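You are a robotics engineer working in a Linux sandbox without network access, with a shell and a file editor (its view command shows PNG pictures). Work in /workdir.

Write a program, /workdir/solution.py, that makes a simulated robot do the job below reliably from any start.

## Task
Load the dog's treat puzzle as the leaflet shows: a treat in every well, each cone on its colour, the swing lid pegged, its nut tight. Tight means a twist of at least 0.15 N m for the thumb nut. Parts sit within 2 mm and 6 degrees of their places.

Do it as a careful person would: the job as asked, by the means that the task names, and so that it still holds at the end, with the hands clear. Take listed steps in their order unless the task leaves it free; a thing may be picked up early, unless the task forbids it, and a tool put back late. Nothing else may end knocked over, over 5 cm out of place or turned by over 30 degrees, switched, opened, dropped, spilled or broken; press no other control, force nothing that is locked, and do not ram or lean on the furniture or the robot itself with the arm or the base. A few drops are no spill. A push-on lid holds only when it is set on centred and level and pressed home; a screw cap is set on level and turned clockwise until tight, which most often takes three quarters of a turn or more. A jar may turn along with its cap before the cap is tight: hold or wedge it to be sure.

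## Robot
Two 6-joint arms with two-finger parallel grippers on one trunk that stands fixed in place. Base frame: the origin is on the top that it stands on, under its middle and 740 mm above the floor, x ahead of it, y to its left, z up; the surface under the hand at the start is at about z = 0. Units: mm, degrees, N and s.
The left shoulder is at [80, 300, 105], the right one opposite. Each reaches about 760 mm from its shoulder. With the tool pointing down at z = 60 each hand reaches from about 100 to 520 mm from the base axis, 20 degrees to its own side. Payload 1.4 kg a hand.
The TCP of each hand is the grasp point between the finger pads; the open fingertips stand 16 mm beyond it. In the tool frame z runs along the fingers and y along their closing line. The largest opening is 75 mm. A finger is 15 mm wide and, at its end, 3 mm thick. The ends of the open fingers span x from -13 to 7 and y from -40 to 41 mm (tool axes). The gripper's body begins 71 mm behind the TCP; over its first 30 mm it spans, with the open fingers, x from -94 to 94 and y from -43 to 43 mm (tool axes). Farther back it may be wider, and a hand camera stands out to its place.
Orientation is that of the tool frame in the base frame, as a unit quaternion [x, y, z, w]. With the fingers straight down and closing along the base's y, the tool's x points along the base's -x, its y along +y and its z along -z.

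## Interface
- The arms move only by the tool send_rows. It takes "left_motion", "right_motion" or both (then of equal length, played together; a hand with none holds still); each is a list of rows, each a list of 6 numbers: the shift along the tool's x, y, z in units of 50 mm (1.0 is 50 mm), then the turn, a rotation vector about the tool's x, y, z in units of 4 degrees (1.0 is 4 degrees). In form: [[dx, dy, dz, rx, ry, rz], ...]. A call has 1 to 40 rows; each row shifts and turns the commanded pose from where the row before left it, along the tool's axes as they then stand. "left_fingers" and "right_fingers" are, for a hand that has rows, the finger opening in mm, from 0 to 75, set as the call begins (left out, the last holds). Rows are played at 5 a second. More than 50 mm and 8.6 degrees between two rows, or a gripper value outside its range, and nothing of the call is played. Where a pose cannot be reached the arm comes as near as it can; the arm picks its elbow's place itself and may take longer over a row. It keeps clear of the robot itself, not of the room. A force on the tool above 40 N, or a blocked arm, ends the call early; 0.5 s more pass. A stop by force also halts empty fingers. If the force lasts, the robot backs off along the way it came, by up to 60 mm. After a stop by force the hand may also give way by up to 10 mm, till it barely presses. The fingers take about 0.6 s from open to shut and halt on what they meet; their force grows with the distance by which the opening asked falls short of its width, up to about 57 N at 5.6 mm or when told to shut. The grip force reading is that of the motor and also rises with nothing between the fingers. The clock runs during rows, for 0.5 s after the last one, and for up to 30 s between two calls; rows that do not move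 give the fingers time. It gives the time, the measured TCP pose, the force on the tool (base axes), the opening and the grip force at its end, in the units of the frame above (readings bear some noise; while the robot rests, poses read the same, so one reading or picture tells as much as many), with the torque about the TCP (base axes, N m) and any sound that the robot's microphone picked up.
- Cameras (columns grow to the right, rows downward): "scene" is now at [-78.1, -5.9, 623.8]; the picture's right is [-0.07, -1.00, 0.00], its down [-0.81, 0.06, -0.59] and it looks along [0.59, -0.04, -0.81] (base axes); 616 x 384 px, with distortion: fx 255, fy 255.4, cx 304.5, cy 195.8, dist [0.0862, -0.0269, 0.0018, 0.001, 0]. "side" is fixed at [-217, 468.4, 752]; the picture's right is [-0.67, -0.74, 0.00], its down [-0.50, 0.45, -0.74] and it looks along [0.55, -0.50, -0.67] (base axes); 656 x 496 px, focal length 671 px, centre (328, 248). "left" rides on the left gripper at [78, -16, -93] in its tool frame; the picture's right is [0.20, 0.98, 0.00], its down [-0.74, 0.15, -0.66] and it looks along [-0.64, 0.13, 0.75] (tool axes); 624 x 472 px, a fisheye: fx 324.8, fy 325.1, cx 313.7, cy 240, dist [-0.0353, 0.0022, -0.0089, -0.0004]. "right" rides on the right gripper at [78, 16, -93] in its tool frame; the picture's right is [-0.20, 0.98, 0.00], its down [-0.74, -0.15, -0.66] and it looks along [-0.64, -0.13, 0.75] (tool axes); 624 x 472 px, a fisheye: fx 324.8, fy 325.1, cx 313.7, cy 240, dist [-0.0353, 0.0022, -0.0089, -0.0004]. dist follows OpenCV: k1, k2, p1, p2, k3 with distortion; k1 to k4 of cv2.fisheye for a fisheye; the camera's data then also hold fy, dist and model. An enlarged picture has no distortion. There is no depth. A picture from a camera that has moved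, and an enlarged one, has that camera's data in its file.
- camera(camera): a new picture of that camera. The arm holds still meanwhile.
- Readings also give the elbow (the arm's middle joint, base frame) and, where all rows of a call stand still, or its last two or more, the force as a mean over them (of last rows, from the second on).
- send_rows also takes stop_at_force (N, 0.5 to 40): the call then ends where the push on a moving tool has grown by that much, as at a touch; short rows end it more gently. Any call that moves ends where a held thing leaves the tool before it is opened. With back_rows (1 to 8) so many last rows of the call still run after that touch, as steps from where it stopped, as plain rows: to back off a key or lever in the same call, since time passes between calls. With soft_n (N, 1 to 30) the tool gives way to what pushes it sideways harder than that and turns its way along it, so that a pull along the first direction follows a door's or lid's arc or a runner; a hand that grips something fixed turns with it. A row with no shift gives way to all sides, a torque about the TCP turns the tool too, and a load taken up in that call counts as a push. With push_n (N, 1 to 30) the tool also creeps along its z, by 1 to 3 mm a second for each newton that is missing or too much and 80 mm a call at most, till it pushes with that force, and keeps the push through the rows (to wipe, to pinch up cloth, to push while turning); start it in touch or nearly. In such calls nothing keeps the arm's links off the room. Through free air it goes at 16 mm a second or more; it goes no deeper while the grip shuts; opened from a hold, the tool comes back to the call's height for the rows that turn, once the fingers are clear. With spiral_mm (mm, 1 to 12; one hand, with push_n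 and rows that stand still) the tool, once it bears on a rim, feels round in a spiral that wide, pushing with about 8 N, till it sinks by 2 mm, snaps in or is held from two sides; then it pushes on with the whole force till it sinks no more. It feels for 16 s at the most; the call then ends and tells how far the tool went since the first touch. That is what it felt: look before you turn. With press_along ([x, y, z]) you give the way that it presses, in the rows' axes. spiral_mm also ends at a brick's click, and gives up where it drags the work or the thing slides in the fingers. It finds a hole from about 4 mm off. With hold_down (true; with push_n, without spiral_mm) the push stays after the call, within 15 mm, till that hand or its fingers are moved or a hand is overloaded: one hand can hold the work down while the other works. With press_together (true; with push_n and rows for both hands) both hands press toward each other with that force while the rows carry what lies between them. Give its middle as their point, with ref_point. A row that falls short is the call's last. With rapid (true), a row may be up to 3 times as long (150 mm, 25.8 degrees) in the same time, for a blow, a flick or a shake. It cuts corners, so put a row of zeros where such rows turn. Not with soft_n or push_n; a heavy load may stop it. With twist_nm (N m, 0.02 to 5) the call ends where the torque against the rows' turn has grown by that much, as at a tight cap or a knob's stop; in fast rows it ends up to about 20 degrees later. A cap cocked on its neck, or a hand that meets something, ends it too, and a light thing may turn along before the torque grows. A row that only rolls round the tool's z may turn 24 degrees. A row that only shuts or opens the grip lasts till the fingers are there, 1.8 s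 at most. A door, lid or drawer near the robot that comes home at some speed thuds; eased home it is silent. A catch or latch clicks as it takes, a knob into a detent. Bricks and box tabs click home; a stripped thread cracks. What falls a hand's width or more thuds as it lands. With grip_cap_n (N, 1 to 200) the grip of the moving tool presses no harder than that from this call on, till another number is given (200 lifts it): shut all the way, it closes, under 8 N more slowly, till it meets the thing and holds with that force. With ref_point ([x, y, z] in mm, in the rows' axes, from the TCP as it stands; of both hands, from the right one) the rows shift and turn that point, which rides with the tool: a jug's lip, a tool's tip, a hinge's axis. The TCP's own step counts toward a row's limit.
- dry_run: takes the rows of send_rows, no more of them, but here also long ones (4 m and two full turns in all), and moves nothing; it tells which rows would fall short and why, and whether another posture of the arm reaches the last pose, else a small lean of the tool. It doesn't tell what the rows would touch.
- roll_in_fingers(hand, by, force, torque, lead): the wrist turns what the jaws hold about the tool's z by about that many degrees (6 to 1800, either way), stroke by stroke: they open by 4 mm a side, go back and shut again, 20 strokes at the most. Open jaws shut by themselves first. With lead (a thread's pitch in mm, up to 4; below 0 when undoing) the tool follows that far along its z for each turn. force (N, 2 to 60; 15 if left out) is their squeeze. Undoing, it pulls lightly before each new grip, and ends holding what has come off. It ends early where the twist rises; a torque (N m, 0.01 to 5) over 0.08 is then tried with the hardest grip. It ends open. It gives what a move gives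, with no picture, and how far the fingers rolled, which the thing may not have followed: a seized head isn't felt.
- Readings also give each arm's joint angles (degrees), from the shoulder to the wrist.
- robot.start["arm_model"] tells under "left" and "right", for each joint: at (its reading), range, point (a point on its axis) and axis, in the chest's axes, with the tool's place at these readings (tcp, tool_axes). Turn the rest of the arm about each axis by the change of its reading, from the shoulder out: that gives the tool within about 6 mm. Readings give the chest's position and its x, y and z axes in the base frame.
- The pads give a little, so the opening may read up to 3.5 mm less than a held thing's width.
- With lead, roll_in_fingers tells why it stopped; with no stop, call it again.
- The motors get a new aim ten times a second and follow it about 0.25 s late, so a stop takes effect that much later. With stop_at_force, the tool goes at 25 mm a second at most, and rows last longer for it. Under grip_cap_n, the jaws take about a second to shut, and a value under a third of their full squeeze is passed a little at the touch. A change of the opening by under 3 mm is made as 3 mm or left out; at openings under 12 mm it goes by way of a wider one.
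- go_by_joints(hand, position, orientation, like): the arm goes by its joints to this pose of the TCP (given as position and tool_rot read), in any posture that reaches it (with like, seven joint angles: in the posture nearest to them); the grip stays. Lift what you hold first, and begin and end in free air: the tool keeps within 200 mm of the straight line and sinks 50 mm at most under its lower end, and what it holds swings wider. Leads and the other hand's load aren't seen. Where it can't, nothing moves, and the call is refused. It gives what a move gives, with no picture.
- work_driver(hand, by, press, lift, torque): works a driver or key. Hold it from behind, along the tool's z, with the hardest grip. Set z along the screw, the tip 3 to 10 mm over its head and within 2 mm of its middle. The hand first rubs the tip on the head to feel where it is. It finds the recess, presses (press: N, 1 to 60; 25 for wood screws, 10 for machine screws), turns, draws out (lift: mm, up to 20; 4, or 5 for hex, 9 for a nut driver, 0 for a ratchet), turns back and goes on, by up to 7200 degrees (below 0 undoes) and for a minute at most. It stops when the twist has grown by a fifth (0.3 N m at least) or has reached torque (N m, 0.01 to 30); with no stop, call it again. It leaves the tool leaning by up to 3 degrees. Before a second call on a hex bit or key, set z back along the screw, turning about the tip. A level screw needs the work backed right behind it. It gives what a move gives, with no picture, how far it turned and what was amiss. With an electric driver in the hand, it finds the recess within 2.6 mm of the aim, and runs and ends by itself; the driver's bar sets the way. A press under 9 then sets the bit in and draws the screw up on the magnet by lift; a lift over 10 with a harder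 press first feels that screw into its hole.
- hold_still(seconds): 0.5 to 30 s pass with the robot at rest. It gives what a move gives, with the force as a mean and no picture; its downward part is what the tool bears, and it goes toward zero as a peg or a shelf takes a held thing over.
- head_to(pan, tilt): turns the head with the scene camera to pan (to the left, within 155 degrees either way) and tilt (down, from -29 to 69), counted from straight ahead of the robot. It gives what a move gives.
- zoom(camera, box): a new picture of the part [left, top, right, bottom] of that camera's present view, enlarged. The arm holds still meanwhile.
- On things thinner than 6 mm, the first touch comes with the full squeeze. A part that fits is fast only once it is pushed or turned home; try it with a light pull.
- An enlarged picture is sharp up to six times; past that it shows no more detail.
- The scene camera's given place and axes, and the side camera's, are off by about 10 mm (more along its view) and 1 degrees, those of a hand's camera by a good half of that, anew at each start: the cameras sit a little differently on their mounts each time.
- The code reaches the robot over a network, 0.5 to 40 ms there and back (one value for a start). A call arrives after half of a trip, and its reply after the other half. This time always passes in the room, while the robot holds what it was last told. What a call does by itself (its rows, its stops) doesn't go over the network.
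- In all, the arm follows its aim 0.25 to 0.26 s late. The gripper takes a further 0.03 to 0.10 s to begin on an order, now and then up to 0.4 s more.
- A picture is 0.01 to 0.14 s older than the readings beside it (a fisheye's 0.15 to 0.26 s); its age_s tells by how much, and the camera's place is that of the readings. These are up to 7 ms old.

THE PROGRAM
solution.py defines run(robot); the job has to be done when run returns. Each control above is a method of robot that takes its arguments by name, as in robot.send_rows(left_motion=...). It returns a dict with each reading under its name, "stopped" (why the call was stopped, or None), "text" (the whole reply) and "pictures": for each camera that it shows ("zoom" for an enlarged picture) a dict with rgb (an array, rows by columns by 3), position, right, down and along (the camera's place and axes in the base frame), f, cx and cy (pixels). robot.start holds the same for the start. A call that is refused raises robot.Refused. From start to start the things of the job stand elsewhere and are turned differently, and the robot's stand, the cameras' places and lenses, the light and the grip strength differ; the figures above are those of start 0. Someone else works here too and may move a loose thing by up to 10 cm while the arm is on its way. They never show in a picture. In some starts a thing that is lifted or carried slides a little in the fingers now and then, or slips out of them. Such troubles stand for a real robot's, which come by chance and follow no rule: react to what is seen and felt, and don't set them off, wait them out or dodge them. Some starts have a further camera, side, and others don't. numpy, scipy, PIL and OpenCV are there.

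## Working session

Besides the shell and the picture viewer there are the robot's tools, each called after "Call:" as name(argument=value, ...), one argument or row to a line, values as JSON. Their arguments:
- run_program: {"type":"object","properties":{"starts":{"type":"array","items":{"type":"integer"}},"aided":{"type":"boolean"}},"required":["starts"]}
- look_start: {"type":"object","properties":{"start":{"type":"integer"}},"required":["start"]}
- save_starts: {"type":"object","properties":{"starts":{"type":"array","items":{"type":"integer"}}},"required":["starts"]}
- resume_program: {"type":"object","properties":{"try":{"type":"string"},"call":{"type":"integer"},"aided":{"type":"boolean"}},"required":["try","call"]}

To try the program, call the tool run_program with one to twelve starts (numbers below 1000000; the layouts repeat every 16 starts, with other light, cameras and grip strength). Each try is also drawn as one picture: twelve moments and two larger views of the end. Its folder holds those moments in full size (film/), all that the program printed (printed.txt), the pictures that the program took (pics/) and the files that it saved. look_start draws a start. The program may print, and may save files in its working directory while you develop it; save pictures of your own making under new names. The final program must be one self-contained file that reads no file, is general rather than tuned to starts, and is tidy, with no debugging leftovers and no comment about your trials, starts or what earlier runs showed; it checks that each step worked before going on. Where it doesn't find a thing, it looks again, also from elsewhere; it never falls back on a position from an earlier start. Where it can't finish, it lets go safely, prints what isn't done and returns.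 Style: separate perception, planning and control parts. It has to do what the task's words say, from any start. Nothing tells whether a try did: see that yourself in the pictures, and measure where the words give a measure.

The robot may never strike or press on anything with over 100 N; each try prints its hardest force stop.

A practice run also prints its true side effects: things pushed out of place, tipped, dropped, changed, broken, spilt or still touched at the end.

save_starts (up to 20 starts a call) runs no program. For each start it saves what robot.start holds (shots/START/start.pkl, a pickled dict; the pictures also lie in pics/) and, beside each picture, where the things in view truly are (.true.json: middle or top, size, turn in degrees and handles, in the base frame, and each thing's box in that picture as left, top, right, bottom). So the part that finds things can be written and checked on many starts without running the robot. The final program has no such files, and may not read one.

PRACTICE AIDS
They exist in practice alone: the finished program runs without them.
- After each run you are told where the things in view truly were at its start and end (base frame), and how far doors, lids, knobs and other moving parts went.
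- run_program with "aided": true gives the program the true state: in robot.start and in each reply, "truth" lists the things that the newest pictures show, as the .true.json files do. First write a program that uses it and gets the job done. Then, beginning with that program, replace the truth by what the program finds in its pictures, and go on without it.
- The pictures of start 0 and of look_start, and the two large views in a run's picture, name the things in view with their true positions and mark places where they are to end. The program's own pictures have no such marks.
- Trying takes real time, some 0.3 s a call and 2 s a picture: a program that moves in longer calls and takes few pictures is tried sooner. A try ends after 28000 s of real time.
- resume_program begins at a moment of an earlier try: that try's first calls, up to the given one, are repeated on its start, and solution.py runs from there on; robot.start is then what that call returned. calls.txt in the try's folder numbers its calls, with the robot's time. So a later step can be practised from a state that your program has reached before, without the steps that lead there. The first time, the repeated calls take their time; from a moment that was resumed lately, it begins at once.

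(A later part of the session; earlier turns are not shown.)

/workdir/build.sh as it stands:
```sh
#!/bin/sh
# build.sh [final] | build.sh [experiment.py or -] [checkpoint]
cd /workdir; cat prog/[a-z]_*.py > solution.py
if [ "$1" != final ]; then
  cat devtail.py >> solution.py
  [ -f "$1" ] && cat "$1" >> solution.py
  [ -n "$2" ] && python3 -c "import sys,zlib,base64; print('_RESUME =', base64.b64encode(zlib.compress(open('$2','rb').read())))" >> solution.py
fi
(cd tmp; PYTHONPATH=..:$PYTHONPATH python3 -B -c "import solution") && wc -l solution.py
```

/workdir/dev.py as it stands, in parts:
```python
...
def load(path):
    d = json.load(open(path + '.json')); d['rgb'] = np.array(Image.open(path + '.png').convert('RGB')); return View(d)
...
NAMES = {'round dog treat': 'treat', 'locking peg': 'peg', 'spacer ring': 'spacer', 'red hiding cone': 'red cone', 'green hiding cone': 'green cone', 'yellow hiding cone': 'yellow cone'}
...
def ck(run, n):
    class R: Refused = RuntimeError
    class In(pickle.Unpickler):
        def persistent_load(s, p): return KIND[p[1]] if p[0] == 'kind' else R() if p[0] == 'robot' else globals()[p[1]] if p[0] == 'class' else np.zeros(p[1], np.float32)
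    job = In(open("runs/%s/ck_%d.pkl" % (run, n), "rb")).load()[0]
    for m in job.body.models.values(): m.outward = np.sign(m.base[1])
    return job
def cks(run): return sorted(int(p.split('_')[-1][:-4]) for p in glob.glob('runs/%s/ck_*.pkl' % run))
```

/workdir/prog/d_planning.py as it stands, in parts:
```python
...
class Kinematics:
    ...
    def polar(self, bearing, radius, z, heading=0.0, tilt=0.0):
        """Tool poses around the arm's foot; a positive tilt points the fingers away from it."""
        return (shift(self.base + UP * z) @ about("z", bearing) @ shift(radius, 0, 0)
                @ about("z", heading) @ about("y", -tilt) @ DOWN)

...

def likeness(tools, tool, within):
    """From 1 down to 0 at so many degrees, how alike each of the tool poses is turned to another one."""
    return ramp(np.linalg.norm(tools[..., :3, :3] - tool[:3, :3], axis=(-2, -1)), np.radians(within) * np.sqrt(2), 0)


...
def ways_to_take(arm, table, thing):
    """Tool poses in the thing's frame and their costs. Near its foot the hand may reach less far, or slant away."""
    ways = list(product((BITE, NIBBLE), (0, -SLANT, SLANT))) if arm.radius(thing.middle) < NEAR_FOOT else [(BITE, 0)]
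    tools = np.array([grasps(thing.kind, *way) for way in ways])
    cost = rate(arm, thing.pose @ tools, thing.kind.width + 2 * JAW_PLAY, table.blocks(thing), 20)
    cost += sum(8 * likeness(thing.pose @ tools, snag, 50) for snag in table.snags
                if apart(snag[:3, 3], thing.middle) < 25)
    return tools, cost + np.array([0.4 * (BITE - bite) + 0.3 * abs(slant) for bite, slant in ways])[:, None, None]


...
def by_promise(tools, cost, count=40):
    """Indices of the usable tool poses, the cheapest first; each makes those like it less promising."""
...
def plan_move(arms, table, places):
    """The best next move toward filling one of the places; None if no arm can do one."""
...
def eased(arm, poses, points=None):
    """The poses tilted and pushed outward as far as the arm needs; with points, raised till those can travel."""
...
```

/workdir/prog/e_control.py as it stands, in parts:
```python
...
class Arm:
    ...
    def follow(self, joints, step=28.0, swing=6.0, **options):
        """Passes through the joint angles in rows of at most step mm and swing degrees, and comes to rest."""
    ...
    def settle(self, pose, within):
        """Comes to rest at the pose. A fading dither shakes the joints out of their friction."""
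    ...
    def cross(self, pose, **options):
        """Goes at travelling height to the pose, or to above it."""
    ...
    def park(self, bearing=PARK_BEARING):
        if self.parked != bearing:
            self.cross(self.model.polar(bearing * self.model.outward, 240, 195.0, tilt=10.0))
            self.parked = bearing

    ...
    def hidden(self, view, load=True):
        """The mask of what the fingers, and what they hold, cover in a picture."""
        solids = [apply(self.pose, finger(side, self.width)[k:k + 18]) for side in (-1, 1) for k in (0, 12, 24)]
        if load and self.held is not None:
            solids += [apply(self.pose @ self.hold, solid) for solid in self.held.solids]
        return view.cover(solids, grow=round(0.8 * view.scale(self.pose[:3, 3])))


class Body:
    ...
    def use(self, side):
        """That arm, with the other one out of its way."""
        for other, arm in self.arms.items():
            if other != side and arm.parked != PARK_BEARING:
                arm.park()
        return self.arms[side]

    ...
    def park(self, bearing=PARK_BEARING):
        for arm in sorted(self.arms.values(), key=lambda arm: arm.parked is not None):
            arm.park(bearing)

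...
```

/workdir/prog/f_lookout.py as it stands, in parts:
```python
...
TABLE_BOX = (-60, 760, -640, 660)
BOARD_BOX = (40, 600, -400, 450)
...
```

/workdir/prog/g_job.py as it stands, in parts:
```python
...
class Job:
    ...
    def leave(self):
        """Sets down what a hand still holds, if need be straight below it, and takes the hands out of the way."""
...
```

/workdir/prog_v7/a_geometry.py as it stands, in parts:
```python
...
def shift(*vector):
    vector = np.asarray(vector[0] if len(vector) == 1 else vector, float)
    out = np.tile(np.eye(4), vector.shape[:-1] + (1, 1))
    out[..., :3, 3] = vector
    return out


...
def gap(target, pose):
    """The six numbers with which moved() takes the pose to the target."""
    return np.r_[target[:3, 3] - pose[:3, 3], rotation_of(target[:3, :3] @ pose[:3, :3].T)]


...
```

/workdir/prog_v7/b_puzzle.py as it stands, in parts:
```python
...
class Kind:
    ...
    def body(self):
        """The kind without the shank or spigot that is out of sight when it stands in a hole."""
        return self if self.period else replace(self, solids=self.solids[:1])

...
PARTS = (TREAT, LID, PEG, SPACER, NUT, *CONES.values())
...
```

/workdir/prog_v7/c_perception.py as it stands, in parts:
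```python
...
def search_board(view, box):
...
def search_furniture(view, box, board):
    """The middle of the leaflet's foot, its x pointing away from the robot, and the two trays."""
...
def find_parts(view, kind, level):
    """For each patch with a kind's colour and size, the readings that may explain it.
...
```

```bash
cd /workdir; cat > exp/e32.py <<'E'
def _run(robot):
    job = Job(robot); job.table.leaflet = shift(900, 0, 0); job.body.park()
    for side in ('right', 'left'):
        arm = job.body.use(side); m = arm.model
        for target in ([30, 28, 66, 100, 85, -37], [10, 30, 60, 70, 85, 135]):
            arm.cross(m.polar(20 * -m.outward, 330, 150.))
            try: arm.follow(np.array([target], float))
            except Setback as e: print('setback', e)
            print(side, 'after', arm.joints, 'astray', arm.astray)
            pose = eased(m, m.polar(0, 300, 150.)[None], arm.points)[0]
            arm.cross(pose, opening=50); print('crossed', gap(pose, arm.pose), arm.astray, arm.width)
            arm.settle(pose, within=1); print('settled', gap(pose, arm.pose), arm.trim)
    job.leave()
E
./build.sh exp/e32.py
```

```text
2129 solution.py
```

Call:
run_program(
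  starts=[87],
)

```text
start 87: the program ran to its end; ended at 71 s after 25 calls; force stops 0; side effects: none; picture: runs/054_start87/film.png
truly, at the start (base frame, mm): puzzle board middle [297.0, -55.0, 33.0], turned 7.0 degrees; round dog treat middle [275.0, 365.0, 12.0], turned -90.0 degrees; round dog treat middle [272.0, 142.0, 8.0], turned -140.0 degrees; round dog treat middle [224.0, 141.0, 8.0], turned -61.0 degrees; round dog treat middle [320.0, 179.0, 12.0], turned -55.0 degrees; round dog treat middle [453.0, 351.0, 12.0], turned -57.0 degrees; red hiding cone middle [334.0, 351.0, 24.0], turned 140.0 degrees; yellow hiding cone middle [432.0, 282.0, 24.0], turned 76.0 degrees; green hiding cone middle [446.0, 189.0, 24.0], turned -129.0 degrees; swing lid middle [410.0, -305.0, 10.0], turned -90.0 degrees; spacer ring middle [340.0, -225.0, 9.0], turned -90.0 degrees; locking peg middle [305.0, -325.0, 25.0], turned -90.0 degrees; locking peg middle [305.0, -387.0, 25.0], turned -90.0 degrees; thumb nut middle [142.0, -218.0, 11.0], turned -105.0 degrees; treat puzzle parts tray middle [350.0, 285.0, 6.0], turned -90.0 degrees; treat puzzle parts tray middle [350.0, -305.0, 9.0], turned -90.0 degrees
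truly, at the end (base frame, mm): puzzle board middle [297.0, -55.0, 33.0], turned 7.0 degrees; round dog treat middle [275.0, 365.0, 12.0], turned -90.0 degrees; round dog treat middle [272.0, 142.0, 8.0], turned -140.0 degrees; round dog treat middle [224.0, 141.0, 8.0], turned -61.0 degrees; round dog treat middle [320.0, 179.0, 12.0], turned -55.0 degrees; round dog treat middle [453.0, 351.0, 12.0], turned -57.0 degrees; red hiding cone middle [334.0, 351.0, 24.0], turned 140.0 degrees; yellow hiding cone middle [432.0, 282.0, 24.0], turned 76.0 degrees; green hiding cone middle [446.0, 189.0, 24.0], turned -129.0 degrees; swing lid middle [410.0, -305.0, 10.0], turned -90.0 degrees; spacer ring middle [340.0, -225.0, 9.0], turned -90.0 degrees; locking peg middle [305.0, -325.0, 25.0], turned -90.0 degrees; locking peg middle [305.0, -387.0, 25.0], turned -90.0 degrees; thumb nut middle [142.0, -218.0, 11.0], turned -105.0 degrees; teal t-shirt middle [184.0, 596.0, 46.0], its own corners (two of the hem, then the upper outer ends) [[141.0, 498.0, 2.0], [160.0, 530.0, 1.0], [224.0, 500.0, 30.0], [209.0, 500.0, 4.0]], the middle of its top edge [205.0, 655.0, 79.0], 13% lying open; treat puzzle parts tray middle [350.0, -305.0, 9.0], turned -90.0 degrees
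setback the right arm fell short of its aim
right after [ 25.4  21.   74.3  81.   87.5 -19.9] astray True
crossed [-0.8 -0.7  2.  -0.2 -0.3 -0.6] False 49.9
settled [-0.4  0.   0.6  0.1 -0.  -0.1] [-0.1 -0.1 -0.   0.1 -0.1  0.1]
setback the right arm fell short of its aim
right after [ 10.8  28.   62.2  70.9  85.3 117.5] astray True
crossed [-1.  -0.8  0.8 -0.3 -0.2 -0. ] False 49.9
settled [ 0.1 -0.1  1.6  0.1 -0.  -0.1] [-0.1  0.  -0.4  0.3 -0.1  0. ]
setback the left arm fell short of its aim
left after [ 25.5  20.8  74.9  87.3  87.6 -20.3] astray True
crossed [-0.8  2.4  1.4  0.1 -0.3  0.5] False 49.9
settled [ 0.   0.4 -0.  -0.1  0.1 -0.1] [-0.1  0.1 -0.1  0.1 -0.1 -0.2]
setback the left arm fell short of its aim
left after [ 10.8  28.   62.4  71.   85.5 117.3] astray True
crossed [-0.3  1.8  0.7  0.2 -0.2  0. ] False 49.9
settled [ 0.5  0.2  1.  -0.1 -0.2 -0. ] [-0.1 -0.  -0.2  0.1 -0.1 -0.1]
```

```bash
cd /workdir; ./build.sh
```

```text
2116 solution.py
```

Call:
run_program(
  starts=[119,96,136,91,109,118,68,69,78,81,82,105],
)

```text
start 119: the program ran to its end; ended at 1 s after 1 calls; force stops 0; side effects: none; picture: runs/055_start119/film.png
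truly, at the start (base frame, mm): puzzle board middle [297.0, -55.0, 33.0], turned 7.0 degrees; round dog treat middle [275.0, 365.0, 12.0], turned -90.0 degrees; round dog treat middle [272.0, 142.0, 8.0], turned -140.0 degrees; round dog treat middle [224.0, 141.0, 8.0], turned -61.0 degrees; round dog treat middle [320.0, 179.0, 12.0], turned -55.0 degrees; round dog treat middle [453.0, 351.0, 12.0], turned -57.0 degrees; red hiding cone middle [334.0, 351.0, 24.0], turned 140.0 degrees; yellow hiding cone middle [432.0, 282.0, 24.0], turned 76.0 degrees; green hiding cone middle [446.0, 189.0, 24.0], turned -129.0 degrees; swing lid middle [410.0, -305.0, 10.0], turned -90.0 degrees; spacer ring middle [340.0, -225.0, 9.0], turned -90.0 degrees; locking peg middle [305.0, -325.0, 25.0], turned -90.0 degrees; locking peg middle [305.0, -387.0, 25.0], turned -90.0 degrees; thumb nut middle [142.0, -218.0, 11.0], turned -105.0 degrees; treat puzzle parts tray middle [350.0, 285.0, 6.0], turned -90.0 degrees; treat puzzle parts tray middle [350.0, -305.0, 9.0], turned -90.0 degrees
truly, at the end (base frame, mm): puzzle board middle [297.0, -55.0, 33.0], turned 7.0 degrees; round dog treat middle [275.0, 365.0, 12.0], turned -90.0 degrees; round dog treat middle [272.0, 142.0, 8.0], turned -140.0 degrees; round dog treat middle [224.0, 141.0, 8.0], turned -61.0 degrees; round dog treat middle [320.0, 179.0, 12.0], turned -55.0 degrees; round dog treat middle [453.0, 351.0, 12.0], turned -57.0 degrees; red hiding cone middle [334.0, 351.0, 24.0], turned 140.0 degrees; yellow hiding cone middle [432.0, 282.0, 24.0], turned 76.0 degrees; green hiding cone middle [446.0, 189.0, 24.0], turned -129.0 degrees; swing lid middle [410.0, -305.0, 10.0], turned -90.0 degrees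; spacer ring middle [340.0, -225.0, 9.0], turned -90.0 degrees; locking peg middle [305.0, -325.0, 25.0], turned -90.0 degrees; locking peg middle [305.0, -387.0, 25.0], turned -90.0 degrees; thumb nut middle [142.0, -218.0, 11.0], turned -105.0 degrees; treat puzzle parts tray middle [350.0, 285.0, 6.0], turned -90.0 degrees; treat puzzle parts tray middle [350.0, -305.0, 9.0], turned -90.0 degrees
Not done: treat not in its place, treat not in its place, treat not in its place, treat not in its place, treat not in its place, swing lid not in its place, peg not in its place, peg not in its place, spacer not in its place, thumb nut not in its place, red cone not in its place, yellow cone not in its place, green cone not in its place.
  File "solution.py", line 1586, in get_bearings
    table.board = search_board(first_view, BOARD_BOX)
                  ~~~~~~~~~~~~^^^^^^^^^^^^^^^^^^^^^^^
  File "solution.py", line 567, in search_board
    blue, brightness = likeness(plan.image, "blue"), plan.image[..., 2]
                       ~~~~~~~~^^^^^^^^^^^^^^^^^^^^
TypeError: likeness() missing 1 required positional argument: 'within'

start 96: the program ran to its end; ended at 1 s after 1 calls; force stops 0; side effects: none; picture: runs/055_start96/film.png
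truly, at the start (base frame, mm): puzzle board middle [373.0, -61.0, 33.0], turned 75.0 degrees; round dog treat middle [276.0, 318.0, 12.0], turned -85.0 degrees; round dog treat middle [176.0, 90.0, 8.0], turned 75.0 degrees; round dog treat middle [258.0, 191.0, 12.0], turned 173.0 degrees; round dog treat middle [347.0, 158.0, 12.0], turned -3.0 degrees; round dog treat middle [353.0, 327.0, 12.0], turned 6.0 degrees; red hiding cone middle [412.0, 329.0, 24.0], turned -85.0 degrees; yellow hiding cone middle [367.0, 262.0, 24.0], turned -87.0 degrees; green hiding cone middle [444.0, 267.0, 24.0], turned -180.0 degrees; swing lid middle [404.0, -368.0, 10.0], turned -96.0 degrees; spacer ring middle [343.0, -281.0, 9.0], turned -96.0 degrees; locking peg middle [297.0, -377.0, 25.0], turned -96.0 degrees; locking peg middle [290.0, -438.0, 25.0], turned -96.0 degrees; thumb nut middle [263.0, -272.0, 15.0], turned 110.0 degrees; treat puzzle parts tray middle [357.0, 244.0, 6.0], turned -85.0 degrees; treat puzzle parts tray middle [344.0, -362.0, 9.0], turned -96.0 degrees
truly, at the end (base frame, mm): puzzle board middle [373.0, -61.0, 33.0], turned 75.0 degrees; round dog treat middle [276.0, 318.0, 12.0], turned -85.0 degrees; round dog treat middle [176.0, 90.0, 8.0], turned 75.0 degrees; round dog treat middle [258.0, 191.0, 12.0], turned 173.0 degrees; round dog treat middle [347.0, 158.0, 12.0], turned -3.0 degrees; round dog treat middle [353.0, 327.0, 12.0], turned 6.0 degrees; red hiding cone middle [412.0, 329.0, 24.0], turned -85.0 degrees; yellow hiding cone middle [367.0, 262.0, 24.0], turned -87.0 degrees; green hiding cone middle [444.0, 267.0, 24.0], turned -180.0 degrees; swing lid middle [404.0, -368.0, 10.0], turned -96.0 degrees; spacer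 ring middle [343.0, -281.0, 9.0], turned -96.0 degrees; locking peg middle [297.0, -377.0, 25.0], turned -96.0 degrees; locking peg middle [290.0, -438.0, 25.0], turned -96.0 degrees; thumb nut middle [263.0, -272.0, 15.0], turned 110.0 degrees; treat puzzle parts tray middle [357.0, 244.0, 6.0], turned -85.0 degrees; treat puzzle parts tray middle [344.0, -362.0, 9.0], turned -96.0 degrees
Not done: treat not in its place, treat not in its place, treat not in its place, treat not in its place, treat not in its place, swing lid not in its place, peg not in its place, peg not in its place, spacer not in its place, thumb nut not in its place, red cone not in its place, yellow cone not in its place, green cone not in its place.
  File "solution.py", line 1586, in get_bearings
    table.board = search_board(first_view, BOARD_BOX)
                  ~~~~~~~~~~~~^^^^^^^^^^^^^^^^^^^^^^^
  File "solution.py", line 567, in search_board
    blue, brightness = likeness(plan.image, "blue"), plan.image[..., 2]
                       ~~~~~~~~^^^^^^^^^^^^^^^^^^^^
TypeError: likeness() missing 1 required positional argument: 'within'

start 136: the program ran to its end; ended at 0 s after 0 calls; force stops 0; side effects: none; picture: runs/055_start136/film.png
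truly, at the start (base frame, mm): puzzle board middle [239.0, -91.0, 33.0], turned -162.0 degrees; round dog treat middle [291.0, 235.0, 12.0], turned 11.0 degrees; round dog treat middle [78.0, 159.0, 8.0], turned 65.0 degrees; round dog treat middle [9.0, 224.0, 8.0], turned -172.0 degrees; round dog treat middle [433.0, 192.0, 8.0], turned -158.0 degrees; round dog treat middle [288.0, 195.0, 12.0], turned -90.0 degrees; red hiding cone middle [385.0, 306.0, 24.0], turned 71.0 degrees; yellow hiding cone middle [355.0, 199.0, 24.0], turned -158.0 degrees; green hiding cone middle [246.0, 148.0, 24.0], turned 90.0 degrees; swing lid middle [360.0, -355.0, 10.0], turned -90.0 degrees; spacer ring middle [290.0, -275.0, 9.0], turned -90.0 degrees; locking peg middle [255.0, -375.0, 25.0], turned -90.0 degrees; locking peg middle [255.0, -437.0, 25.0], turned -90.0 degrees; thumb nut middle [200.0, -334.0, 15.0], turned 99.0 degrees; treat puzzle parts tray middle [300.0, 235.0, 6.0], turned -90.0 degrees; treat puzzle parts tray middle [300.0, -355.0, 9.0], turned -90.0 degrees
truly, at the end (base frame, mm): puzzle board middle [239.0, -91.0, 33.0], turned -162.0 degrees; round dog treat middle [291.0, 235.0, 12.0], turned 11.0 degrees; round dog treat middle [78.0, 159.0, 8.0], turned 65.0 degrees; round dog treat middle [9.0, 224.0, 8.0], turned -172.0 degrees; round dog treat middle [433.0, 192.0, 8.0], turned -158.0 degrees; round dog treat middle [288.0, 195.0, 12.0], turned -90.0 degrees; red hiding cone middle [385.0, 306.0, 24.0], turned 71.0 degrees; yellow hiding cone middle [355.0, 199.0, 24.0], turned -158.0 degrees; green hiding cone middle [246.0, 148.0, 24.0], turned 90.0 degrees; swing lid middle [360.0, -355.0, 10.0], turned -90.0 degrees; spacer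 ring middle [290.0, -275.0, 9.0], turned -90.0 degrees; locking peg middle [255.0, -375.0, 25.0], turned -90.0 degrees; locking peg middle [255.0, -437.0, 25.0], turned -90.0 degrees; thumb nut middle [200.0, -334.0, 15.0], turned 99.0 degrees; treat puzzle parts tray middle [300.0, 235.0, 6.0], turned -90.0 degrees; treat puzzle parts tray middle [300.0, -355.0, 9.0], turned -90.0 degrees
Not done: treat not in its place, treat not in its place, treat not in its place, treat not in its place, treat not in its place, swing lid not in its place, peg not in its place, peg not in its place, spacer not in its place, thumb nut not in its place, red cone not in its place, yellow cone not in its place, green cone not in its place.
  File "solution.py", line 1586, in get_bearings
    table.board = search_board(first_view, BOARD_BOX)
                  ~~~~~~~~~~~~^^^^^^^^^^^^^^^^^^^^^^^
  File "solution.py", line 567, in search_board
    blue, brightness = likeness(plan.image, "blue"), plan.image[..., 2]
                       ~~~~~~~~^^^^^^^^^^^^^^^^^^^^
TypeError: likeness() missing 1 required positional argument: 'within'

start 91: the program ran to its end; ended at 0 s after 0 calls; force stops 0; side effects: none; picture: runs/055_start91/film.png
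truly, at the start (base frame, mm): puzzle board middle [271.0, -5.0, 33.0], turned 78.0 degrees; round dog treat middle [300.0, 221.0, 12.0], turned 151.0 degrees; round dog treat middle [141.0, 333.0, 8.0], turned -135.0 degrees; round dog treat middle [113.0, 205.0, 8.0], turned -94.0 degrees; round dog treat middle [448.0, 394.0, 12.0], turned 53.0 degrees; round dog treat middle [349.0, 228.0, 12.0], turned 81.0 degrees; red hiding cone middle [364.0, 394.0, 24.0], turned 30.0 degrees; yellow hiding cone middle [412.0, 285.0, 24.0], turned -90.0 degrees; green hiding cone middle [440.0, 225.0, 24.0], turned -80.0 degrees; swing lid middle [412.0, -314.0, 10.0], turned -93.0 degrees; spacer ring middle [347.0, -230.0, 9.0], turned -93.0 degrees; locking peg middle [306.0, -328.0, 25.0], turned -93.0 degrees; locking peg middle [302.0, -390.0, 25.0], turned -93.0 degrees; thumb nut middle [183.0, -248.0, 11.0], turned -168.0 degrees; treat puzzle parts tray middle [350.0, 285.0, 6.0], turned -90.0 degrees; treat puzzle parts tray middle [352.0, -311.0, 9.0], turned -93.0 degrees
truly, at the end (base frame, mm): puzzle board middle [271.0, -5.0, 33.0], turned 78.0 degrees; round dog treat middle [300.0, 221.0, 12.0], turned 151.0 degrees; round dog treat middle [141.0, 333.0, 8.0], turned -135.0 degrees; round dog treat middle [113.0, 205.0, 8.0], turned -94.0 degrees; round dog treat middle [448.0, 394.0, 12.0], turned 53.0 degrees; round dog treat middle [349.0, 228.0, 12.0], turned 81.0 degrees; red hiding cone middle [364.0, 394.0, 24.0], turned 30.0 degrees; yellow hiding cone middle [412.0, 285.0, 24.0], turned -90.0 degrees; green hiding cone middle [440.0, 225.0, 24.0], turned -80.0 degrees; swing lid middle [412.0, -314.0, 10.0], turned -93.0 degrees; spacer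 ring middle [347.0, -230.0, 9.0], turned -93.0 degrees; locking peg middle [306.0, -328.0, 25.0], turned -93.0 degrees; locking peg middle [302.0, -390.0, 25.0], turned -93.0 degrees; thumb nut middle [183.0, -248.0, 11.0], turned -168.0 degrees; treat puzzle parts tray middle [350.0, 285.0, 6.0], turned -90.0 degrees; treat puzzle parts tray middle [352.0, -311.0, 9.0], turned -93.0 degrees
Not done: treat not in its place, treat not in its place, treat not in its place, treat not in its place, treat not in its place, swing lid not in its place, peg not in its place, peg not in its place, spacer not in its place, thumb nut not in its place, red cone not in its place, yellow cone not in its place, green cone not in its place.
  File "solution.py", line 1586, in get_bearings
    table.board = search_board(first_view, BOARD_BOX)
                  ~~~~~~~~~~~~^^^^^^^^^^^^^^^^^^^^^^^
  File "solution.py", line 567, in search_board
    blue, brightness = likeness(plan.image, "blue"), plan.image[..., 2]
                       ~~~~~~~~^^^^^^^^^^^^^^^^^^^^
TypeError: likeness() missing 1 required positional argument: 'within'

start 109: the program ran to its end; ended at 0 s after 0 calls; force stops 0; side effects: none; picture: runs/055_start109/film.png
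truly, at the start (base frame, mm): puzzle board middle [346.0, -93.0, 33.0], turned -17.0 degrees; round dog treat middle [336.0, 176.0, 12.0], turned 2.0 degrees; round dog treat middle [264.0, 134.0, 12.0], turned 77.0 degrees; round dog treat middle [167.0, 89.0, 8.0], turned 18.0 degrees; round dog treat middle [342.0, 235.0, 12.0], turned -159.0 degrees; round dog treat middle [379.0, 142.0, 12.0], turned 136.0 degrees; red hiding cone middle [368.0, 337.0, 24.0], turned -113.0 degrees; yellow hiding cone middle [421.0, 222.0, 24.0], turned -56.0 degrees; green hiding cone middle [438.0, 154.0, 24.0], turned -10.0 degrees; swing lid middle [422.0, -355.0, 10.0], turned -92.0 degrees; spacer ring middle [355.0, -273.0, 9.0], turned -92.0 degrees; locking peg middle [317.0, -372.0, 25.0], turned -92.0 degrees; locking peg middle [315.0, -434.0, 25.0], turned -92.0 degrees; thumb nut middle [147.0, -270.0, 11.0], turned -151.0 degrees; treat puzzle parts tray middle [350.0, 235.0, 6.0], turned -90.0 degrees; treat puzzle parts tray middle [362.0, -353.0, 9.0], turned -92.0 degrees
truly, at the end (base frame, mm): puzzle board middle [346.0, -93.0, 33.0], turned -17.0 degrees; round dog treat middle [336.0, 176.0, 12.0], turned 2.0 degrees; round dog treat middle [264.0, 134.0, 12.0], turned 77.0 degrees; round dog treat middle [167.0, 89.0, 8.0], turned 18.0 degrees; round dog treat middle [342.0, 235.0, 12.0], turned -159.0 degrees; round dog treat middle [379.0, 142.0, 12.0], turned 136.0 degrees; red hiding cone middle [368.0, 337.0, 24.0], turned -113.0 degrees; yellow hiding cone middle [421.0, 222.0, 24.0], turned -56.0 degrees; green hiding cone middle [438.0, 154.0, 24.0], turned -10.0 degrees; swing lid middle [422.0, -355.0, 10.0], turned -92.0 degrees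; spacer ring middle [355.0, -273.0, 9.0], turned -92.0 degrees; locking peg middle [317.0, -372.0, 25.0], turned -92.0 degrees; locking peg middle [315.0, -434.0, 25.0], turned -92.0 degrees; thumb nut middle [147.0, -270.0, 11.0], turned -151.0 degrees; treat puzzle parts tray middle [350.0, 235.0, 6.0], turned -90.0 degrees; treat puzzle parts tray middle [362.0, -353.0, 9.0], turned -92.0 degrees
Not done: treat not in its place, treat not in its place, treat not in its place, treat not in its place, treat not in its place, swing lid not in its place, peg not in its place, peg not in its place, spacer not in its place, thumb nut not in its place, red cone not in its place, yellow cone not in its place, green cone not in its place.
  File "solution.py", line 1586, in get_bearings
    table.board = search_board(first_view, BOARD_BOX)
                  ~~~~~~~~~~~~^^^^^^^^^^^^^^^^^^^^^^^
  File "solution.py", line 567, in search_board
    blue, brightness = likeness(plan.image, "blue"), plan.image[..., 2]
                       ~~~~~~~~^^^^^^^^^^^^^^^^^^^^
TypeError: likeness() missing 1 required positional argument: 'within'

start 118: the program ran to its end; ended at 0 s after 0 calls; force stops 0; side effects: none; picture: runs/055_start118/film.png
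truly, at the start (base frame, mm): puzzle board middle [338.0, -79.0, 33.0], turned 173.0 degrees; round dog treat middle [258.0, 350.0, 12.0], turned 137.0 degrees; round dog treat middle [267.0, 218.0, 12.0], turned -128.0 degrees; round dog treat middle [172.0, 82.0, 8.0], turned -90.0 degrees; round dog treat middle [299.0, 267.0, 12.0], turned -82.0 degrees; round dog treat middle [317.0, 187.0, 12.0], turned 78.0 degrees; red hiding cone middle [373.0, 349.0, 24.0], turned -23.0 degrees; yellow hiding cone middle [421.0, 223.0, 24.0], turned -162.0 degrees; green hiding cone middle [418.0, 138.0, 24.0], turned -146.0 degrees; swing lid middle [410.0, -355.0, 10.0], turned -90.0 degrees; spacer ring middle [340.0, -275.0, 9.0], turned -90.0 degrees; locking peg middle [305.0, -375.0, 25.0], turned -90.0 degrees; locking peg middle [305.0, -437.0, 25.0], turned -90.0 degrees; thumb nut middle [138.0, -240.0, 11.0], turned -57.0 degrees; treat puzzle parts tray middle [353.0, 240.0, 6.0], turned -88.0 degrees; treat puzzle parts tray middle [350.0, -355.0, 9.0], turned -90.0 degrees
truly, at the end (base frame, mm): puzzle board middle [338.0, -79.0, 33.0], turned 173.0 degrees; round dog treat middle [258.0, 350.0, 12.0], turned 137.0 degrees; round dog treat middle [267.0, 218.0, 12.0], turned -128.0 degrees; round dog treat middle [172.0, 82.0, 8.0], turned -90.0 degrees; round dog treat middle [299.0, 267.0, 12.0], turned -82.0 degrees; round dog treat middle [317.0, 187.0, 12.0], turned 78.0 degrees; red hiding cone middle [373.0, 349.0, 24.0], turned -23.0 degrees; yellow hiding cone middle [421.0, 223.0, 24.0], turned -162.0 degrees; green hiding cone middle [418.0, 138.0, 24.0], turned -146.0 degrees; swing lid middle [410.0, -355.0, 10.0], turned -90.0 degrees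; spacer ring middle [340.0, -275.0, 9.0], turned -90.0 degrees; locking peg middle [305.0, -375.0, 25.0], turned -90.0 degrees; locking peg middle [305.0, -437.0, 25.0], turned -90.0 degrees; thumb nut middle [138.0, -240.0, 11.0], turned -57.0 degrees; treat puzzle parts tray middle [353.0, 240.0, 6.0], turned -88.0 degrees; treat puzzle parts tray middle [350.0, -355.0, 9.0], turned -90.0 degrees
Not done: treat not in its place, treat not in its place, treat not in its place, treat not in its place, treat not in its place, swing lid not in its place, peg not in its place, peg not in its place, spacer not in its place, thumb nut not in its place, red cone not in its place, yellow cone not in its place, green cone not in its place.
  File "solution.py", line 1586, in get_bearings
    table.board = search_board(first_view, BOARD_BOX)
                  ~~~~~~~~~~~~^^^^^^^^^^^^^^^^^^^^^^^
  File "solution.py", line 567, in search_board
    blue, brightness = likeness(plan.image, "blue"), plan.image[..., 2]
                       ~~~~~~~~^^^^^^^^^^^^^^^^^^^^
TypeError: likeness() missing 1 required positional argument: 'within'

start 68: the program ran to its end; ended at 0 s after 0 calls; force stops 0; side effects: none; picture: runs/055_start68/film.png
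truly, at the start (base frame, mm): puzzle board middle [295.0, -14.0, 33.0], turned 70.0 degrees; round dog treat middle [356.0, 380.0, 12.0], turned -156.0 degrees; round dog treat middle [109.0, 181.0, 8.0], turned -32.0 degrees; round dog treat middle [214.0, 352.0, 8.0], turned -99.0 degrees; round dog treat middle [397.0, 179.0, 12.0], turned 108.0 degrees; round dog treat middle [358.0, 283.0, 12.0], turned -87.0 degrees; red hiding cone middle [449.0, 394.0, 25.0], turned 92.0 degrees; yellow hiding cone middle [428.0, 272.0, 24.0], turned 57.0 degrees; green hiding cone middle [293.0, 195.0, 24.0], turned 27.0 degrees; swing lid middle [399.0, -316.0, 10.0], turned -94.0 degrees; spacer ring middle [334.0, -232.0, 9.0], turned -94.0 degrees; locking peg middle [293.0, -330.0, 25.0], turned -94.0 degrees; locking peg middle [289.0, -392.0, 25.0], turned -94.0 degrees; thumb nut middle [194.0, -296.0, 11.0], turned -65.0 degrees; treat puzzle parts tray middle [350.0, 285.0, 6.0], turned -90.0 degrees; treat puzzle parts tray middle [339.0, -313.0, 9.0], turned -94.0 degrees
truly, at the end (base frame, mm): puzzle board middle [295.0, -14.0, 33.0], turned 70.0 degrees; round dog treat middle [356.0, 380.0, 12.0], turned -156.0 degrees; round dog treat middle [109.0, 181.0, 8.0], turned -32.0 degrees; round dog treat middle [214.0, 352.0, 8.0], turned -99.0 degrees; round dog treat middle [397.0, 179.0, 12.0], turned 108.0 degrees; round dog treat middle [358.0, 283.0, 12.0], turned -87.0 degrees; red hiding cone middle [449.0, 394.0, 25.0], turned 92.0 degrees; yellow hiding cone middle [428.0, 272.0, 24.0], turned 57.0 degrees; green hiding cone middle [293.0, 195.0, 24.0], turned 27.0 degrees; swing lid middle [399.0, -316.0, 10.0], turned -94.0 degrees; spacer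 ring middle [334.0, -232.0, 9.0], turned -94.0 degrees; locking peg middle [293.0, -330.0, 25.0], turned -94.0 degrees; locking peg middle [289.0, -392.0, 25.0], turned -94.0 degrees; thumb nut middle [194.0, -296.0, 11.0], turned -65.0 degrees; treat puzzle parts tray middle [350.0, 285.0, 6.0], turned -90.0 degrees; treat puzzle parts tray middle [339.0, -313.0, 9.0], turned -94.0 degrees
Not done: treat not in its place, treat not in its place, treat not in its place, treat not in its place, treat not in its place, swing lid not in its place, peg not in its place, peg not in its place, spacer not in its place, thumb nut not in its place, red cone not in its place, yellow cone not in its place, green cone not in its place.
  File "solution.py", line 1586, in get_bearings
    table.board = search_board(first_view, BOARD_BOX)
                  ~~~~~~~~~~~~^^^^^^^^^^^^^^^^^^^^^^^
  File "solution.py", line 567, in search_board
    blue, brightness = likeness(plan.image, "blue"), plan.image[..., 2]
                       ~~~~~~~~^^^^^^^^^^^^^^^^^^^^
TypeError: likeness() missing 1 required positional argument: 'within'

start 69: the program ran to its end; ended at 0 s after 0 calls; force stops 0; side effects: none; picture: runs/055_start69/film.png
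truly, at the start (base frame, mm): puzzle board middle [281.0, -54.0, 33.0], turned -175.0 degrees; round dog treat middle [417.0, 345.0, 12.0], turned 96.0 degrees; round dog treat middle [202.0, 86.0, 8.0], turned -40.0 degrees; round dog treat middle [107.0, 99.0, 8.0], turned -34.0 degrees; round dog treat middle [315.0, 133.0, 12.0], turned 162.0 degrees; round dog treat middle [348.0, 213.0, 12.0], turned 70.0 degrees; red hiding cone middle [363.0, 332.0, 24.0], turned -10.0 degrees; yellow hiding cone middle [441.0, 255.0, 24.0], turned 44.0 degrees; green hiding cone middle [392.0, 126.0, 24.0], turned -63.0 degrees; swing lid middle [402.0, -351.0, 10.0], turned -93.0 degrees; spacer ring middle [336.0, -268.0, 9.0], turned -93.0 degrees; locking peg middle [296.0, -366.0, 25.0], turned -93.0 degrees; locking peg middle [293.0, -428.0, 25.0], turned -93.0 degrees; thumb nut middle [279.0, -244.0, 15.0], turned 163.0 degrees; treat puzzle parts tray middle [350.0, 235.0, 6.0], turned -90.0 degrees; treat puzzle parts tray middle [342.0, -348.0, 9.0], turned -93.0 degrees
truly, at the end (base frame, mm): puzzle board middle [281.0, -54.0, 33.0], turned -175.0 degrees; round dog treat middle [417.0, 345.0, 12.0], turned 96.0 degrees; round dog treat middle [202.0, 86.0, 8.0], turned -40.0 degrees; round dog treat middle [107.0, 99.0, 8.0], turned -34.0 degrees; round dog treat middle [315.0, 133.0, 12.0], turned 162.0 degrees; round dog treat middle [348.0, 213.0, 12.0], turned 70.0 degrees; red hiding cone middle [363.0, 332.0, 24.0], turned -10.0 degrees; yellow hiding cone middle [441.0, 255.0, 24.0], turned 44.0 degrees; green hiding cone middle [392.0, 126.0, 24.0], turned -63.0 degrees; swing lid middle [402.0, -351.0, 10.0], turned -93.0 degrees; spacer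 ring middle [336.0, -268.0, 9.0], turned -93.0 degrees; locking peg middle [296.0, -366.0, 25.0], turned -93.0 degrees; locking peg middle [293.0, -428.0, 25.0], turned -93.0 degrees; thumb nut middle [279.0, -244.0, 15.0], turned 163.0 degrees; treat puzzle parts tray middle [350.0, 235.0, 6.0], turned -90.0 degrees; treat puzzle parts tray middle [342.0, -348.0, 9.0], turned -93.0 degrees
Not done: treat not in its place, treat not in its place, treat not in its place, treat not in its place, treat not in its place, swing lid not in its place, peg not in its place, peg not in its place, spacer not in its place, thumb nut not in its place, red cone not in its place, yellow cone not in its place, green cone not in its place.
  File "solution.py", line 1586, in get_bearings
    table.board = search_board(first_view, BOARD_BOX)
                  ~~~~~~~~~~~~^^^^^^^^^^^^^^^^^^^^^^^
  File "solution.py", line 567, in search_board
    blue, brightness = likeness(plan.image, "blue"), plan.image[..., 2]
                       ~~~~~~~~^^^^^^^^^^^^^^^^^^^^
TypeError: likeness() missing 1 required positional argument: 'within'

start 78: the program ran to its end; ended at 0 s after 0 calls; force stops 0; side effects: none; picture: runs/055_start78/film.png
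truly, at the start (base frame, mm): puzzle board middle [349.0, 41.0, 33.0], turned 107.0 degrees; round dog treat middle [323.0, 234.0, 12.0], turned 33.0 degrees; round dog treat middle [149.0, 408.0, 8.0], turned -62.0 degrees; round dog treat middle [258.0, 399.0, 12.0], turned 116.0 degrees; round dog treat middle [337.0, 346.0, 12.0], turned 139.0 degrees; round dog treat middle [323.0, 390.0, 12.0], turned 177.0 degrees; red hiding cone middle [400.0, 405.0, 24.0], turned 114.0 degrees; yellow hiding cone middle [362.0, 288.0, 24.0], turned -4.0 degrees; green hiding cone middle [437.0, 268.0, 24.0], turned 101.0 degrees; swing lid middle [410.0, -255.0, 10.0], turned -90.0 degrees; spacer ring middle [340.0, -175.0, 9.0], turned -90.0 degrees; locking peg middle [305.0, -275.0, 25.0], turned -90.0 degrees; locking peg middle [305.0, -337.0, 25.0], turned -90.0 degrees; thumb nut middle [274.0, -148.0, 15.0], turned 102.0 degrees; treat puzzle parts tray middle [350.0, 335.0, 6.0], turned -90.0 degrees; treat puzzle parts tray middle [350.0, -255.0, 9.0], turned -90.0 degrees
truly, at the end (base frame, mm): puzzle board middle [349.0, 41.0, 33.0], turned 107.0 degrees; round dog treat middle [323.0, 234.0, 12.0], turned 33.0 degrees; round dog treat middle [149.0, 408.0, 8.0], turned -62.0 degrees; round dog treat middle [258.0, 399.0, 12.0], turned 116.0 degrees; round dog treat middle [337.0, 346.0, 12.0], turned 139.0 degrees; round dog treat middle [323.0, 390.0, 12.0], turned 177.0 degrees; red hiding cone middle [400.0, 405.0, 24.0], turned 114.0 degrees; yellow hiding cone middle [362.0, 288.0, 24.0], turned -4.0 degrees; green hiding cone middle [437.0, 268.0, 24.0], turned 101.0 degrees; swing lid middle [410.0, -255.0, 10.0], turned -90.0 degrees;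 spacer ring middle [340.0, -175.0, 9.0], turned -90.0 degrees; locking peg middle [305.0, -275.0, 25.0], turned -90.0 degrees; locking peg middle [305.0, -337.0, 25.0], turned -90.0 degrees; thumb nut middle [274.0, -148.0, 15.0], turned 102.0 degrees; treat puzzle parts tray middle [350.0, 335.0, 6.0], turned -90.0 degrees; treat puzzle parts tray middle [350.0, -255.0, 9.0], turned -90.0 degrees
Not done: treat not in its place, treat not in its place, treat not in its place, treat not in its place, treat not in its place, swing lid not in its place, peg not in its place, peg not in its place, spacer not in its place, thumb nut not in its place, red cone not in its place, yellow cone not in its place, green cone not in its place.
  File "solution.py", line 1586, in get_bearings
    table.board = search_board(first_view, BOARD_BOX)
                  ~~~~~~~~~~~~^^^^^^^^^^^^^^^^^^^^^^^
  File "solution.py", line 567, in search_board
    blue, brightness = likeness(plan.image, "blue"), plan.image[..., 2]
                       ~~~~~~~~^^^^^^^^^^^^^^^^^^^^
TypeError: likeness() missing 1 required positional argument: 'within'

start 81: the program ran to its end; ended at 0 s after 0 calls; force stops 0; side effects: none; picture: runs/055_start81/film.png
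truly, at the start (base frame, mm): puzzle board middle [381.0, 82.0, 33.0], turned -78.0 degrees; round dog treat middle [322.0, 294.0, 12.0], turned -38.0 degrees; round dog treat middle [151.0, 400.0, 8.0], turned 131.0 degrees; round dog treat middle [273.0, 345.0, 12.0], turned 125.0 degrees; round dog treat middle [279.0, 498.0, 12.0], turned 88.0 degrees; round dog treat middle [352.0, 487.0, 12.0], turned 90.0 degrees; red hiding cone middle [336.0, 366.0, 24.0], turned 128.0 degrees; yellow hiding cone middle [431.0, 393.0, 24.0], turned 112.0 degrees; green hiding cone middle [412.0, 305.0, 24.0], turned -90.0 degrees; swing lid middle [418.0, -207.0, 10.0], turned -90.0 degrees; spacer ring middle [348.0, -127.0, 9.0], turned -90.0 degrees; locking peg middle [313.0, -226.0, 25.0], turned -90.0 degrees; locking peg middle [313.0, -288.0, 25.0], turned -90.0 degrees; thumb nut middle [222.0, -210.0, 13.0], turned -130.0 degrees; treat puzzle parts tray middle [350.0, 385.0, 6.0], turned -90.0 degrees; treat puzzle parts tray middle [358.0, -207.0, 9.0], turned -90.0 degrees
truly, at the end (base frame, mm): puzzle board middle [381.0, 82.0, 33.0], turned -78.0 degrees; round dog treat middle [322.0, 294.0, 12.0], turned -38.0 degrees; round dog treat middle [151.0, 400.0, 8.0], turned 131.0 degrees; round dog treat middle [273.0, 345.0, 12.0], turned 125.0 degrees; round dog treat middle [279.0, 498.0, 12.0], turned 88.0 degrees; round dog treat middle [352.0, 487.0, 12.0], turned 90.0 degrees; red hiding cone middle [336.0, 366.0, 24.0], turned 128.0 degrees; yellow hiding cone middle [431.0, 393.0, 24.0], turned 112.0 degrees; green hiding cone middle [412.0, 305.0, 24.0], turned -90.0 degrees; swing lid middle [418.0, -207.0, 10.0], turned -90.0 degrees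; spacer ring middle [348.0, -127.0, 9.0], turned -90.0 degrees; locking peg middle [313.0, -226.0, 25.0], turned -90.0 degrees; locking peg middle [313.0, -288.0, 25.0], turned -90.0 degrees; thumb nut middle [222.0, -210.0, 13.0], turned -130.0 degrees; treat puzzle parts tray middle [350.0, 385.0, 6.0], turned -90.0 degrees; treat puzzle parts tray middle [358.0, -207.0, 9.0], turned -90.0 degrees
Not done: treat not in its place, treat not in its place, treat not in its place, treat not in its place, treat not in its place, swing lid not in its place, peg not in its place, peg not in its place, spacer not in its place, thumb nut not in its place, red cone not in its place, yellow cone not in its place, green cone not in its place.
  File "solution.py", line 1586, in get_bearings
    table.board = search_board(first_view, BOARD_BOX)
                  ~~~~~~~~~~~~^^^^^^^^^^^^^^^^^^^^^^^
  File "solution.py", line 567, in search_board
    blue, brightness = likeness(plan.image, "blue"), plan.image[..., 2]
                       ~~~~~~~~^^^^^^^^^^^^^^^^^^^^
TypeError: likeness() missing 1 required positional argument: 'within'

start 82: the program ran to its end; ended at 0 s after 0 calls; force stops 0; side effects: none; picture: runs/055_start82/film.png
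truly, at the start (base frame, mm): puzzle board middle [366.0, -10.0, 33.0], turned 101.0 degrees; round dog treat middle [441.0, 381.0, 12.0], turned -88.0 degrees; round dog treat middle [220.0, 348.0, 8.0], turned -95.0 degrees; round dog treat middle [254.0, 173.0, 12.0], turned -127.0 degrees; round dog treat middle [290.0, 239.0, 12.0], turned -58.0 degrees; round dog treat middle [433.0, 182.0, 12.0], turned 166.0 degrees; red hiding cone middle [346.0, 377.0, 24.0], turned -17.0 degrees; yellow hiding cone middle [402.0, 277.0, 24.0], turned 112.0 degrees; green hiding cone middle [365.0, 179.0, 24.0], turned -33.0 degrees; swing lid middle [408.0, -311.0, 10.0], turned -90.0 degrees; spacer ring middle [338.0, -230.0, 9.0], turned -90.0 degrees; locking peg middle [302.0, -330.0, 25.0], turned -90.0 degrees; locking peg middle [302.0, -392.0, 25.0], turned -90.0 degrees; thumb nut middle [153.0, -168.0, 11.0], turned -159.0 degrees; treat puzzle parts tray middle [351.0, 279.0, 6.0], turned -92.0 degrees; treat puzzle parts tray middle [348.0, -310.0, 9.0], turned -90.0 degrees
truly, at the end (base frame, mm): puzzle board middle [366.0, -10.0, 33.0], turned 101.0 degrees; round dog treat middle [441.0, 381.0, 12.0], turned -88.0 degrees; round dog treat middle [220.0, 348.0, 8.0], turned -95.0 degrees; round dog treat middle [254.0, 173.0, 12.0], turned -127.0 degrees; round dog treat middle [290.0, 239.0, 12.0], turned -58.0 degrees; round dog treat middle [433.0, 182.0, 12.0], turned 166.0 degrees; red hiding cone middle [346.0, 377.0, 24.0], turned -17.0 degrees; yellow hiding cone middle [402.0, 277.0, 24.0], turned 112.0 degrees; green hiding cone middle [365.0, 179.0, 24.0], turned -33.0 degrees; swing lid middle [408.0, -311.0, 10.0], turned -90.0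 degrees; spacer ring middle [338.0, -230.0, 9.0], turned -90.0 degrees; locking peg middle [302.0, -330.0, 25.0], turned -90.0 degrees; locking peg middle [302.0, -392.0, 25.0], turned -90.0 degrees; thumb nut middle [153.0, -168.0, 11.0], turned -159.0 degrees; treat puzzle parts tray middle [351.0, 279.0, 6.0], turned -92.0 degrees; treat puzzle parts tray middle [348.0, -310.0, 9.0], turned -90.0 degrees
Not done: treat not in its place, treat not in its place, treat not in its place, treat not in its place, treat not in its place, swing lid not in its place, peg not in its place, peg not in its place, spacer not in its place, thumb nut not in its place, red cone not in its place, yellow cone not in its place, green cone not in its place.
  File "solution.py", line 1586, in get_bearings
    table.board = search_board(first_view, BOARD_BOX)
                  ~~~~~~~~~~~~^^^^^^^^^^^^^^^^^^^^^^^
  File "solution.py", line 567, in search_board
    blue, brightness = likeness(plan.image, "blue"), plan.image[..., 2]
                       ~~~~~~~~^^^^^^^^^^^^^^^^^^^^
TypeError: likeness() missing 1 required positional argument: 'within'

start 105: the program ran to its end; ended at 0 s after 0 calls; force stops 0; side effects: none; picture: runs/055_start105/film.png
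truly, at the start (base frame, mm): puzzle board middle [264.0, -82.0, 33.0], turned -14.0 degrees; round dog treat middle [303.0, 215.0, 12.0], turned 20.0 degrees; round dog treat middle [119.0, 133.0, 8.0], turned -127.0 degrees; round dog treat middle [208.0, 89.0, 8.0], turned -50.0 degrees; round dog treat middle [306.0, 349.0, 12.0], turned 139.0 degrees; round dog treat middle [278.0, 121.0, 12.0], turned -148.0 degrees; red hiding cone middle [380.0, 306.0, 24.0], turned 62.0 degrees; yellow hiding cone middle [362.0, 235.0, 24.0], turned -90.0 degrees; green hiding cone middle [362.0, 144.0, 24.0], turned -124.0 degrees; swing lid middle [349.0, -359.0, 10.0], turned -93.0 degrees; spacer ring middle [284.0, -275.0, 9.0], turned -93.0 degrees; locking peg middle [243.0, -373.0, 25.0], turned -93.0 degrees; locking peg middle [240.0, -435.0, 25.0], turned -93.0 degrees; thumb nut middle [219.0, -268.0, 15.0], turned -145.0 degrees; treat puzzle parts tray middle [300.0, 235.0, 6.0], turned -90.0 degrees; treat puzzle parts tray middle [290.0, -356.0, 9.0], turned -93.0 degrees
truly, at the end (base frame, mm): puzzle board middle [264.0, -82.0, 33.0], turned -14.0 degrees; round dog treat middle [303.0, 215.0, 12.0], turned 20.0 degrees; round dog treat middle [119.0, 133.0, 8.0], turned -127.0 degrees; round dog treat middle [208.0, 89.0, 8.0], turned -50.0 degrees; round dog treat middle [306.0, 349.0, 12.0], turned 139.0 degrees; round dog treat middle [278.0, 121.0, 12.0], turned -148.0 degrees; red hiding cone middle [380.0, 306.0, 24.0], turned 62.0 degrees; yellow hiding cone middle [362.0, 235.0, 24.0], turned -90.0 degrees; green hiding cone middle [362.0, 144.0, 24.0], turned -124.0 degrees; swing lid middle [349.0, -359.0, 10.0], turned -93.0 degrees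; spacer ring middle [284.0, -275.0, 9.0], turned -93.0 degrees; locking peg middle [243.0, -373.0, 25.0], turned -93.0 degrees; locking peg middle [240.0, -435.0, 25.0], turned -93.0 degrees; thumb nut middle [219.0, -268.0, 15.0], turned -145.0 degrees; treat puzzle parts tray middle [300.0, 235.0, 6.0], turned -90.0 degrees; treat puzzle parts tray middle [290.0, -356.0, 9.0], turned -93.0 degrees
Not done: treat not in its place, treat not in its place, treat not in its place, treat not in its place, treat not in its place, swing lid not in its place, peg not in its place, peg not in its place, spacer not in its place, thumb nut not in its place, red cone not in its place, yellow cone not in its place, green cone not in its place.
  File "solution.py", line 1586, in get_bearings
    table.board = search_board(first_view, BOARD_BOX)
                  ~~~~~~~~~~~~^^^^^^^^^^^^^^^^^^^^^^^
  File "solution.py", line 567, in search_board
    blue, brightness = likeness(plan.image, "blue"), plan.image[..., 2]
                       ~~~~~~~~^^^^^^^^^^^^^^^^^^^^
TypeError: likeness() missing 1 required positional argument: 'within'
```

```bash
cd /workdir; sed -i 's/likeness(tools/alike(tools/; s/8 \* likeness(thing/8 * alike(thing/' prog/d_planning.py; grep -n "alike(\|likeness(" prog/*.py | cut -c1-170
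cat >> build.sh <<'E'
cat prog/[a-z]_*.py | python3 -c "
import ast,sys,collections
t=ast.parse(sys.stdin.read())
for s in [t]+[n for n in t.body if isinstance(n,ast.ClassDef)]:
    names=[n.name for n in s.body if isinstance(n,(ast.FunctionDef,ast.ClassDef))]+[x.id for n in s.body if isinstance(n,ast.Assign) for g in n.targets for x in ast.walk(g) if isinstance(x,ast.Name)]
    d=[k for k,c in collections.Counter(names).items() if c>1]
    if d: print('DUPLICATE NAMES',d)
"
awk 'length>120{print FILENAME": long line "FNR}' prog/*.py
E
./build.sh; cat > tmp/smoke.py <<'E'
from dev import *
run='046_start107'
job=ck(run,cks(run)[0]); job.table.snags=[]
v=load('runs/%s/pics/000_scene'%run); b=search_board(v,BOARD_BOX); print(b[:3,3], len(search_furniture(v,TABLE_BOX,b)))
for k in PARTS: print(k.name,len(find_parts(v,k,job.table.level)),end='; ')
m=plan_move(job.body.models,job.table,job.steps[0]); arm=job.body.arms[m.side]
tools,cost=ways_to_take(arm.model,job.table,m.thing); i=next(by_promise(tools,cost)); print(i,cost[i])
job.table.snags.append(m.thing.pose@tools[i]); tools,cost=ways_to_take(arm.model,job.table,m.thing); j=next(by_promise(tools,cost)); print(j,cost[j],cost[i])
print(arm.hidden(load(sorted(glob.glob('runs/%s/pics/*_left.png'%run))[0][:-4])).shape)
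E
PYTHONPATH=.:$PYTHONPATH python3 tmp/smoke.py
```

```text
prog/c_perception.py:94:def likeness(rgb, colour):
prog/c_perception.py:131:    like = likeness(rows, colour)
prog/c_perception.py:137:        inner = np.maximum(likeness(rows, feature), 0.6 * (1 - like))
prog/c_perception.py:288:    blue, brightness = likeness(plan.image, "blue"), plan.image[..., 2]
prog/c_perception.py:301:    layers = [blue, pale, holes, *(amid_blue * likeness(plan.image, colour) for colour in ("orange", *RINGS))]
prog/c_perception.py:313:    pictured = clear * likeness(plan.image, "blue")
prog/c_perception.py:361:    mask = np.uint8(likeness(cv2.GaussianBlur(view.image, (0, 0), 1), kind.colour) > 0.5)
prog/d_planning.py:309:def alike(tools, tool, within):
prog/d_planning.py:323:    cost += sum(8 * alike(thing.pose @ tools, snag, 50) for snag in table.snags
prog/d_planning.py:357:        cost += 3 * alike(tools, tools[best], 28)
2116 solution.py
[267.5  -5.   32. ] 2
treat 1; swing lid 1; peg 2; spacer 3; thumb nut 1; red cone 3; yellow cone 1; green cone 2; (np.int64(0), np.int64(36), np.int64(21)) 0.05273749901788148
(np.int64(0), np.int64(36), np.int64(17)) 0.1370400331059048 8.052737499017882
(472, 624)
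```

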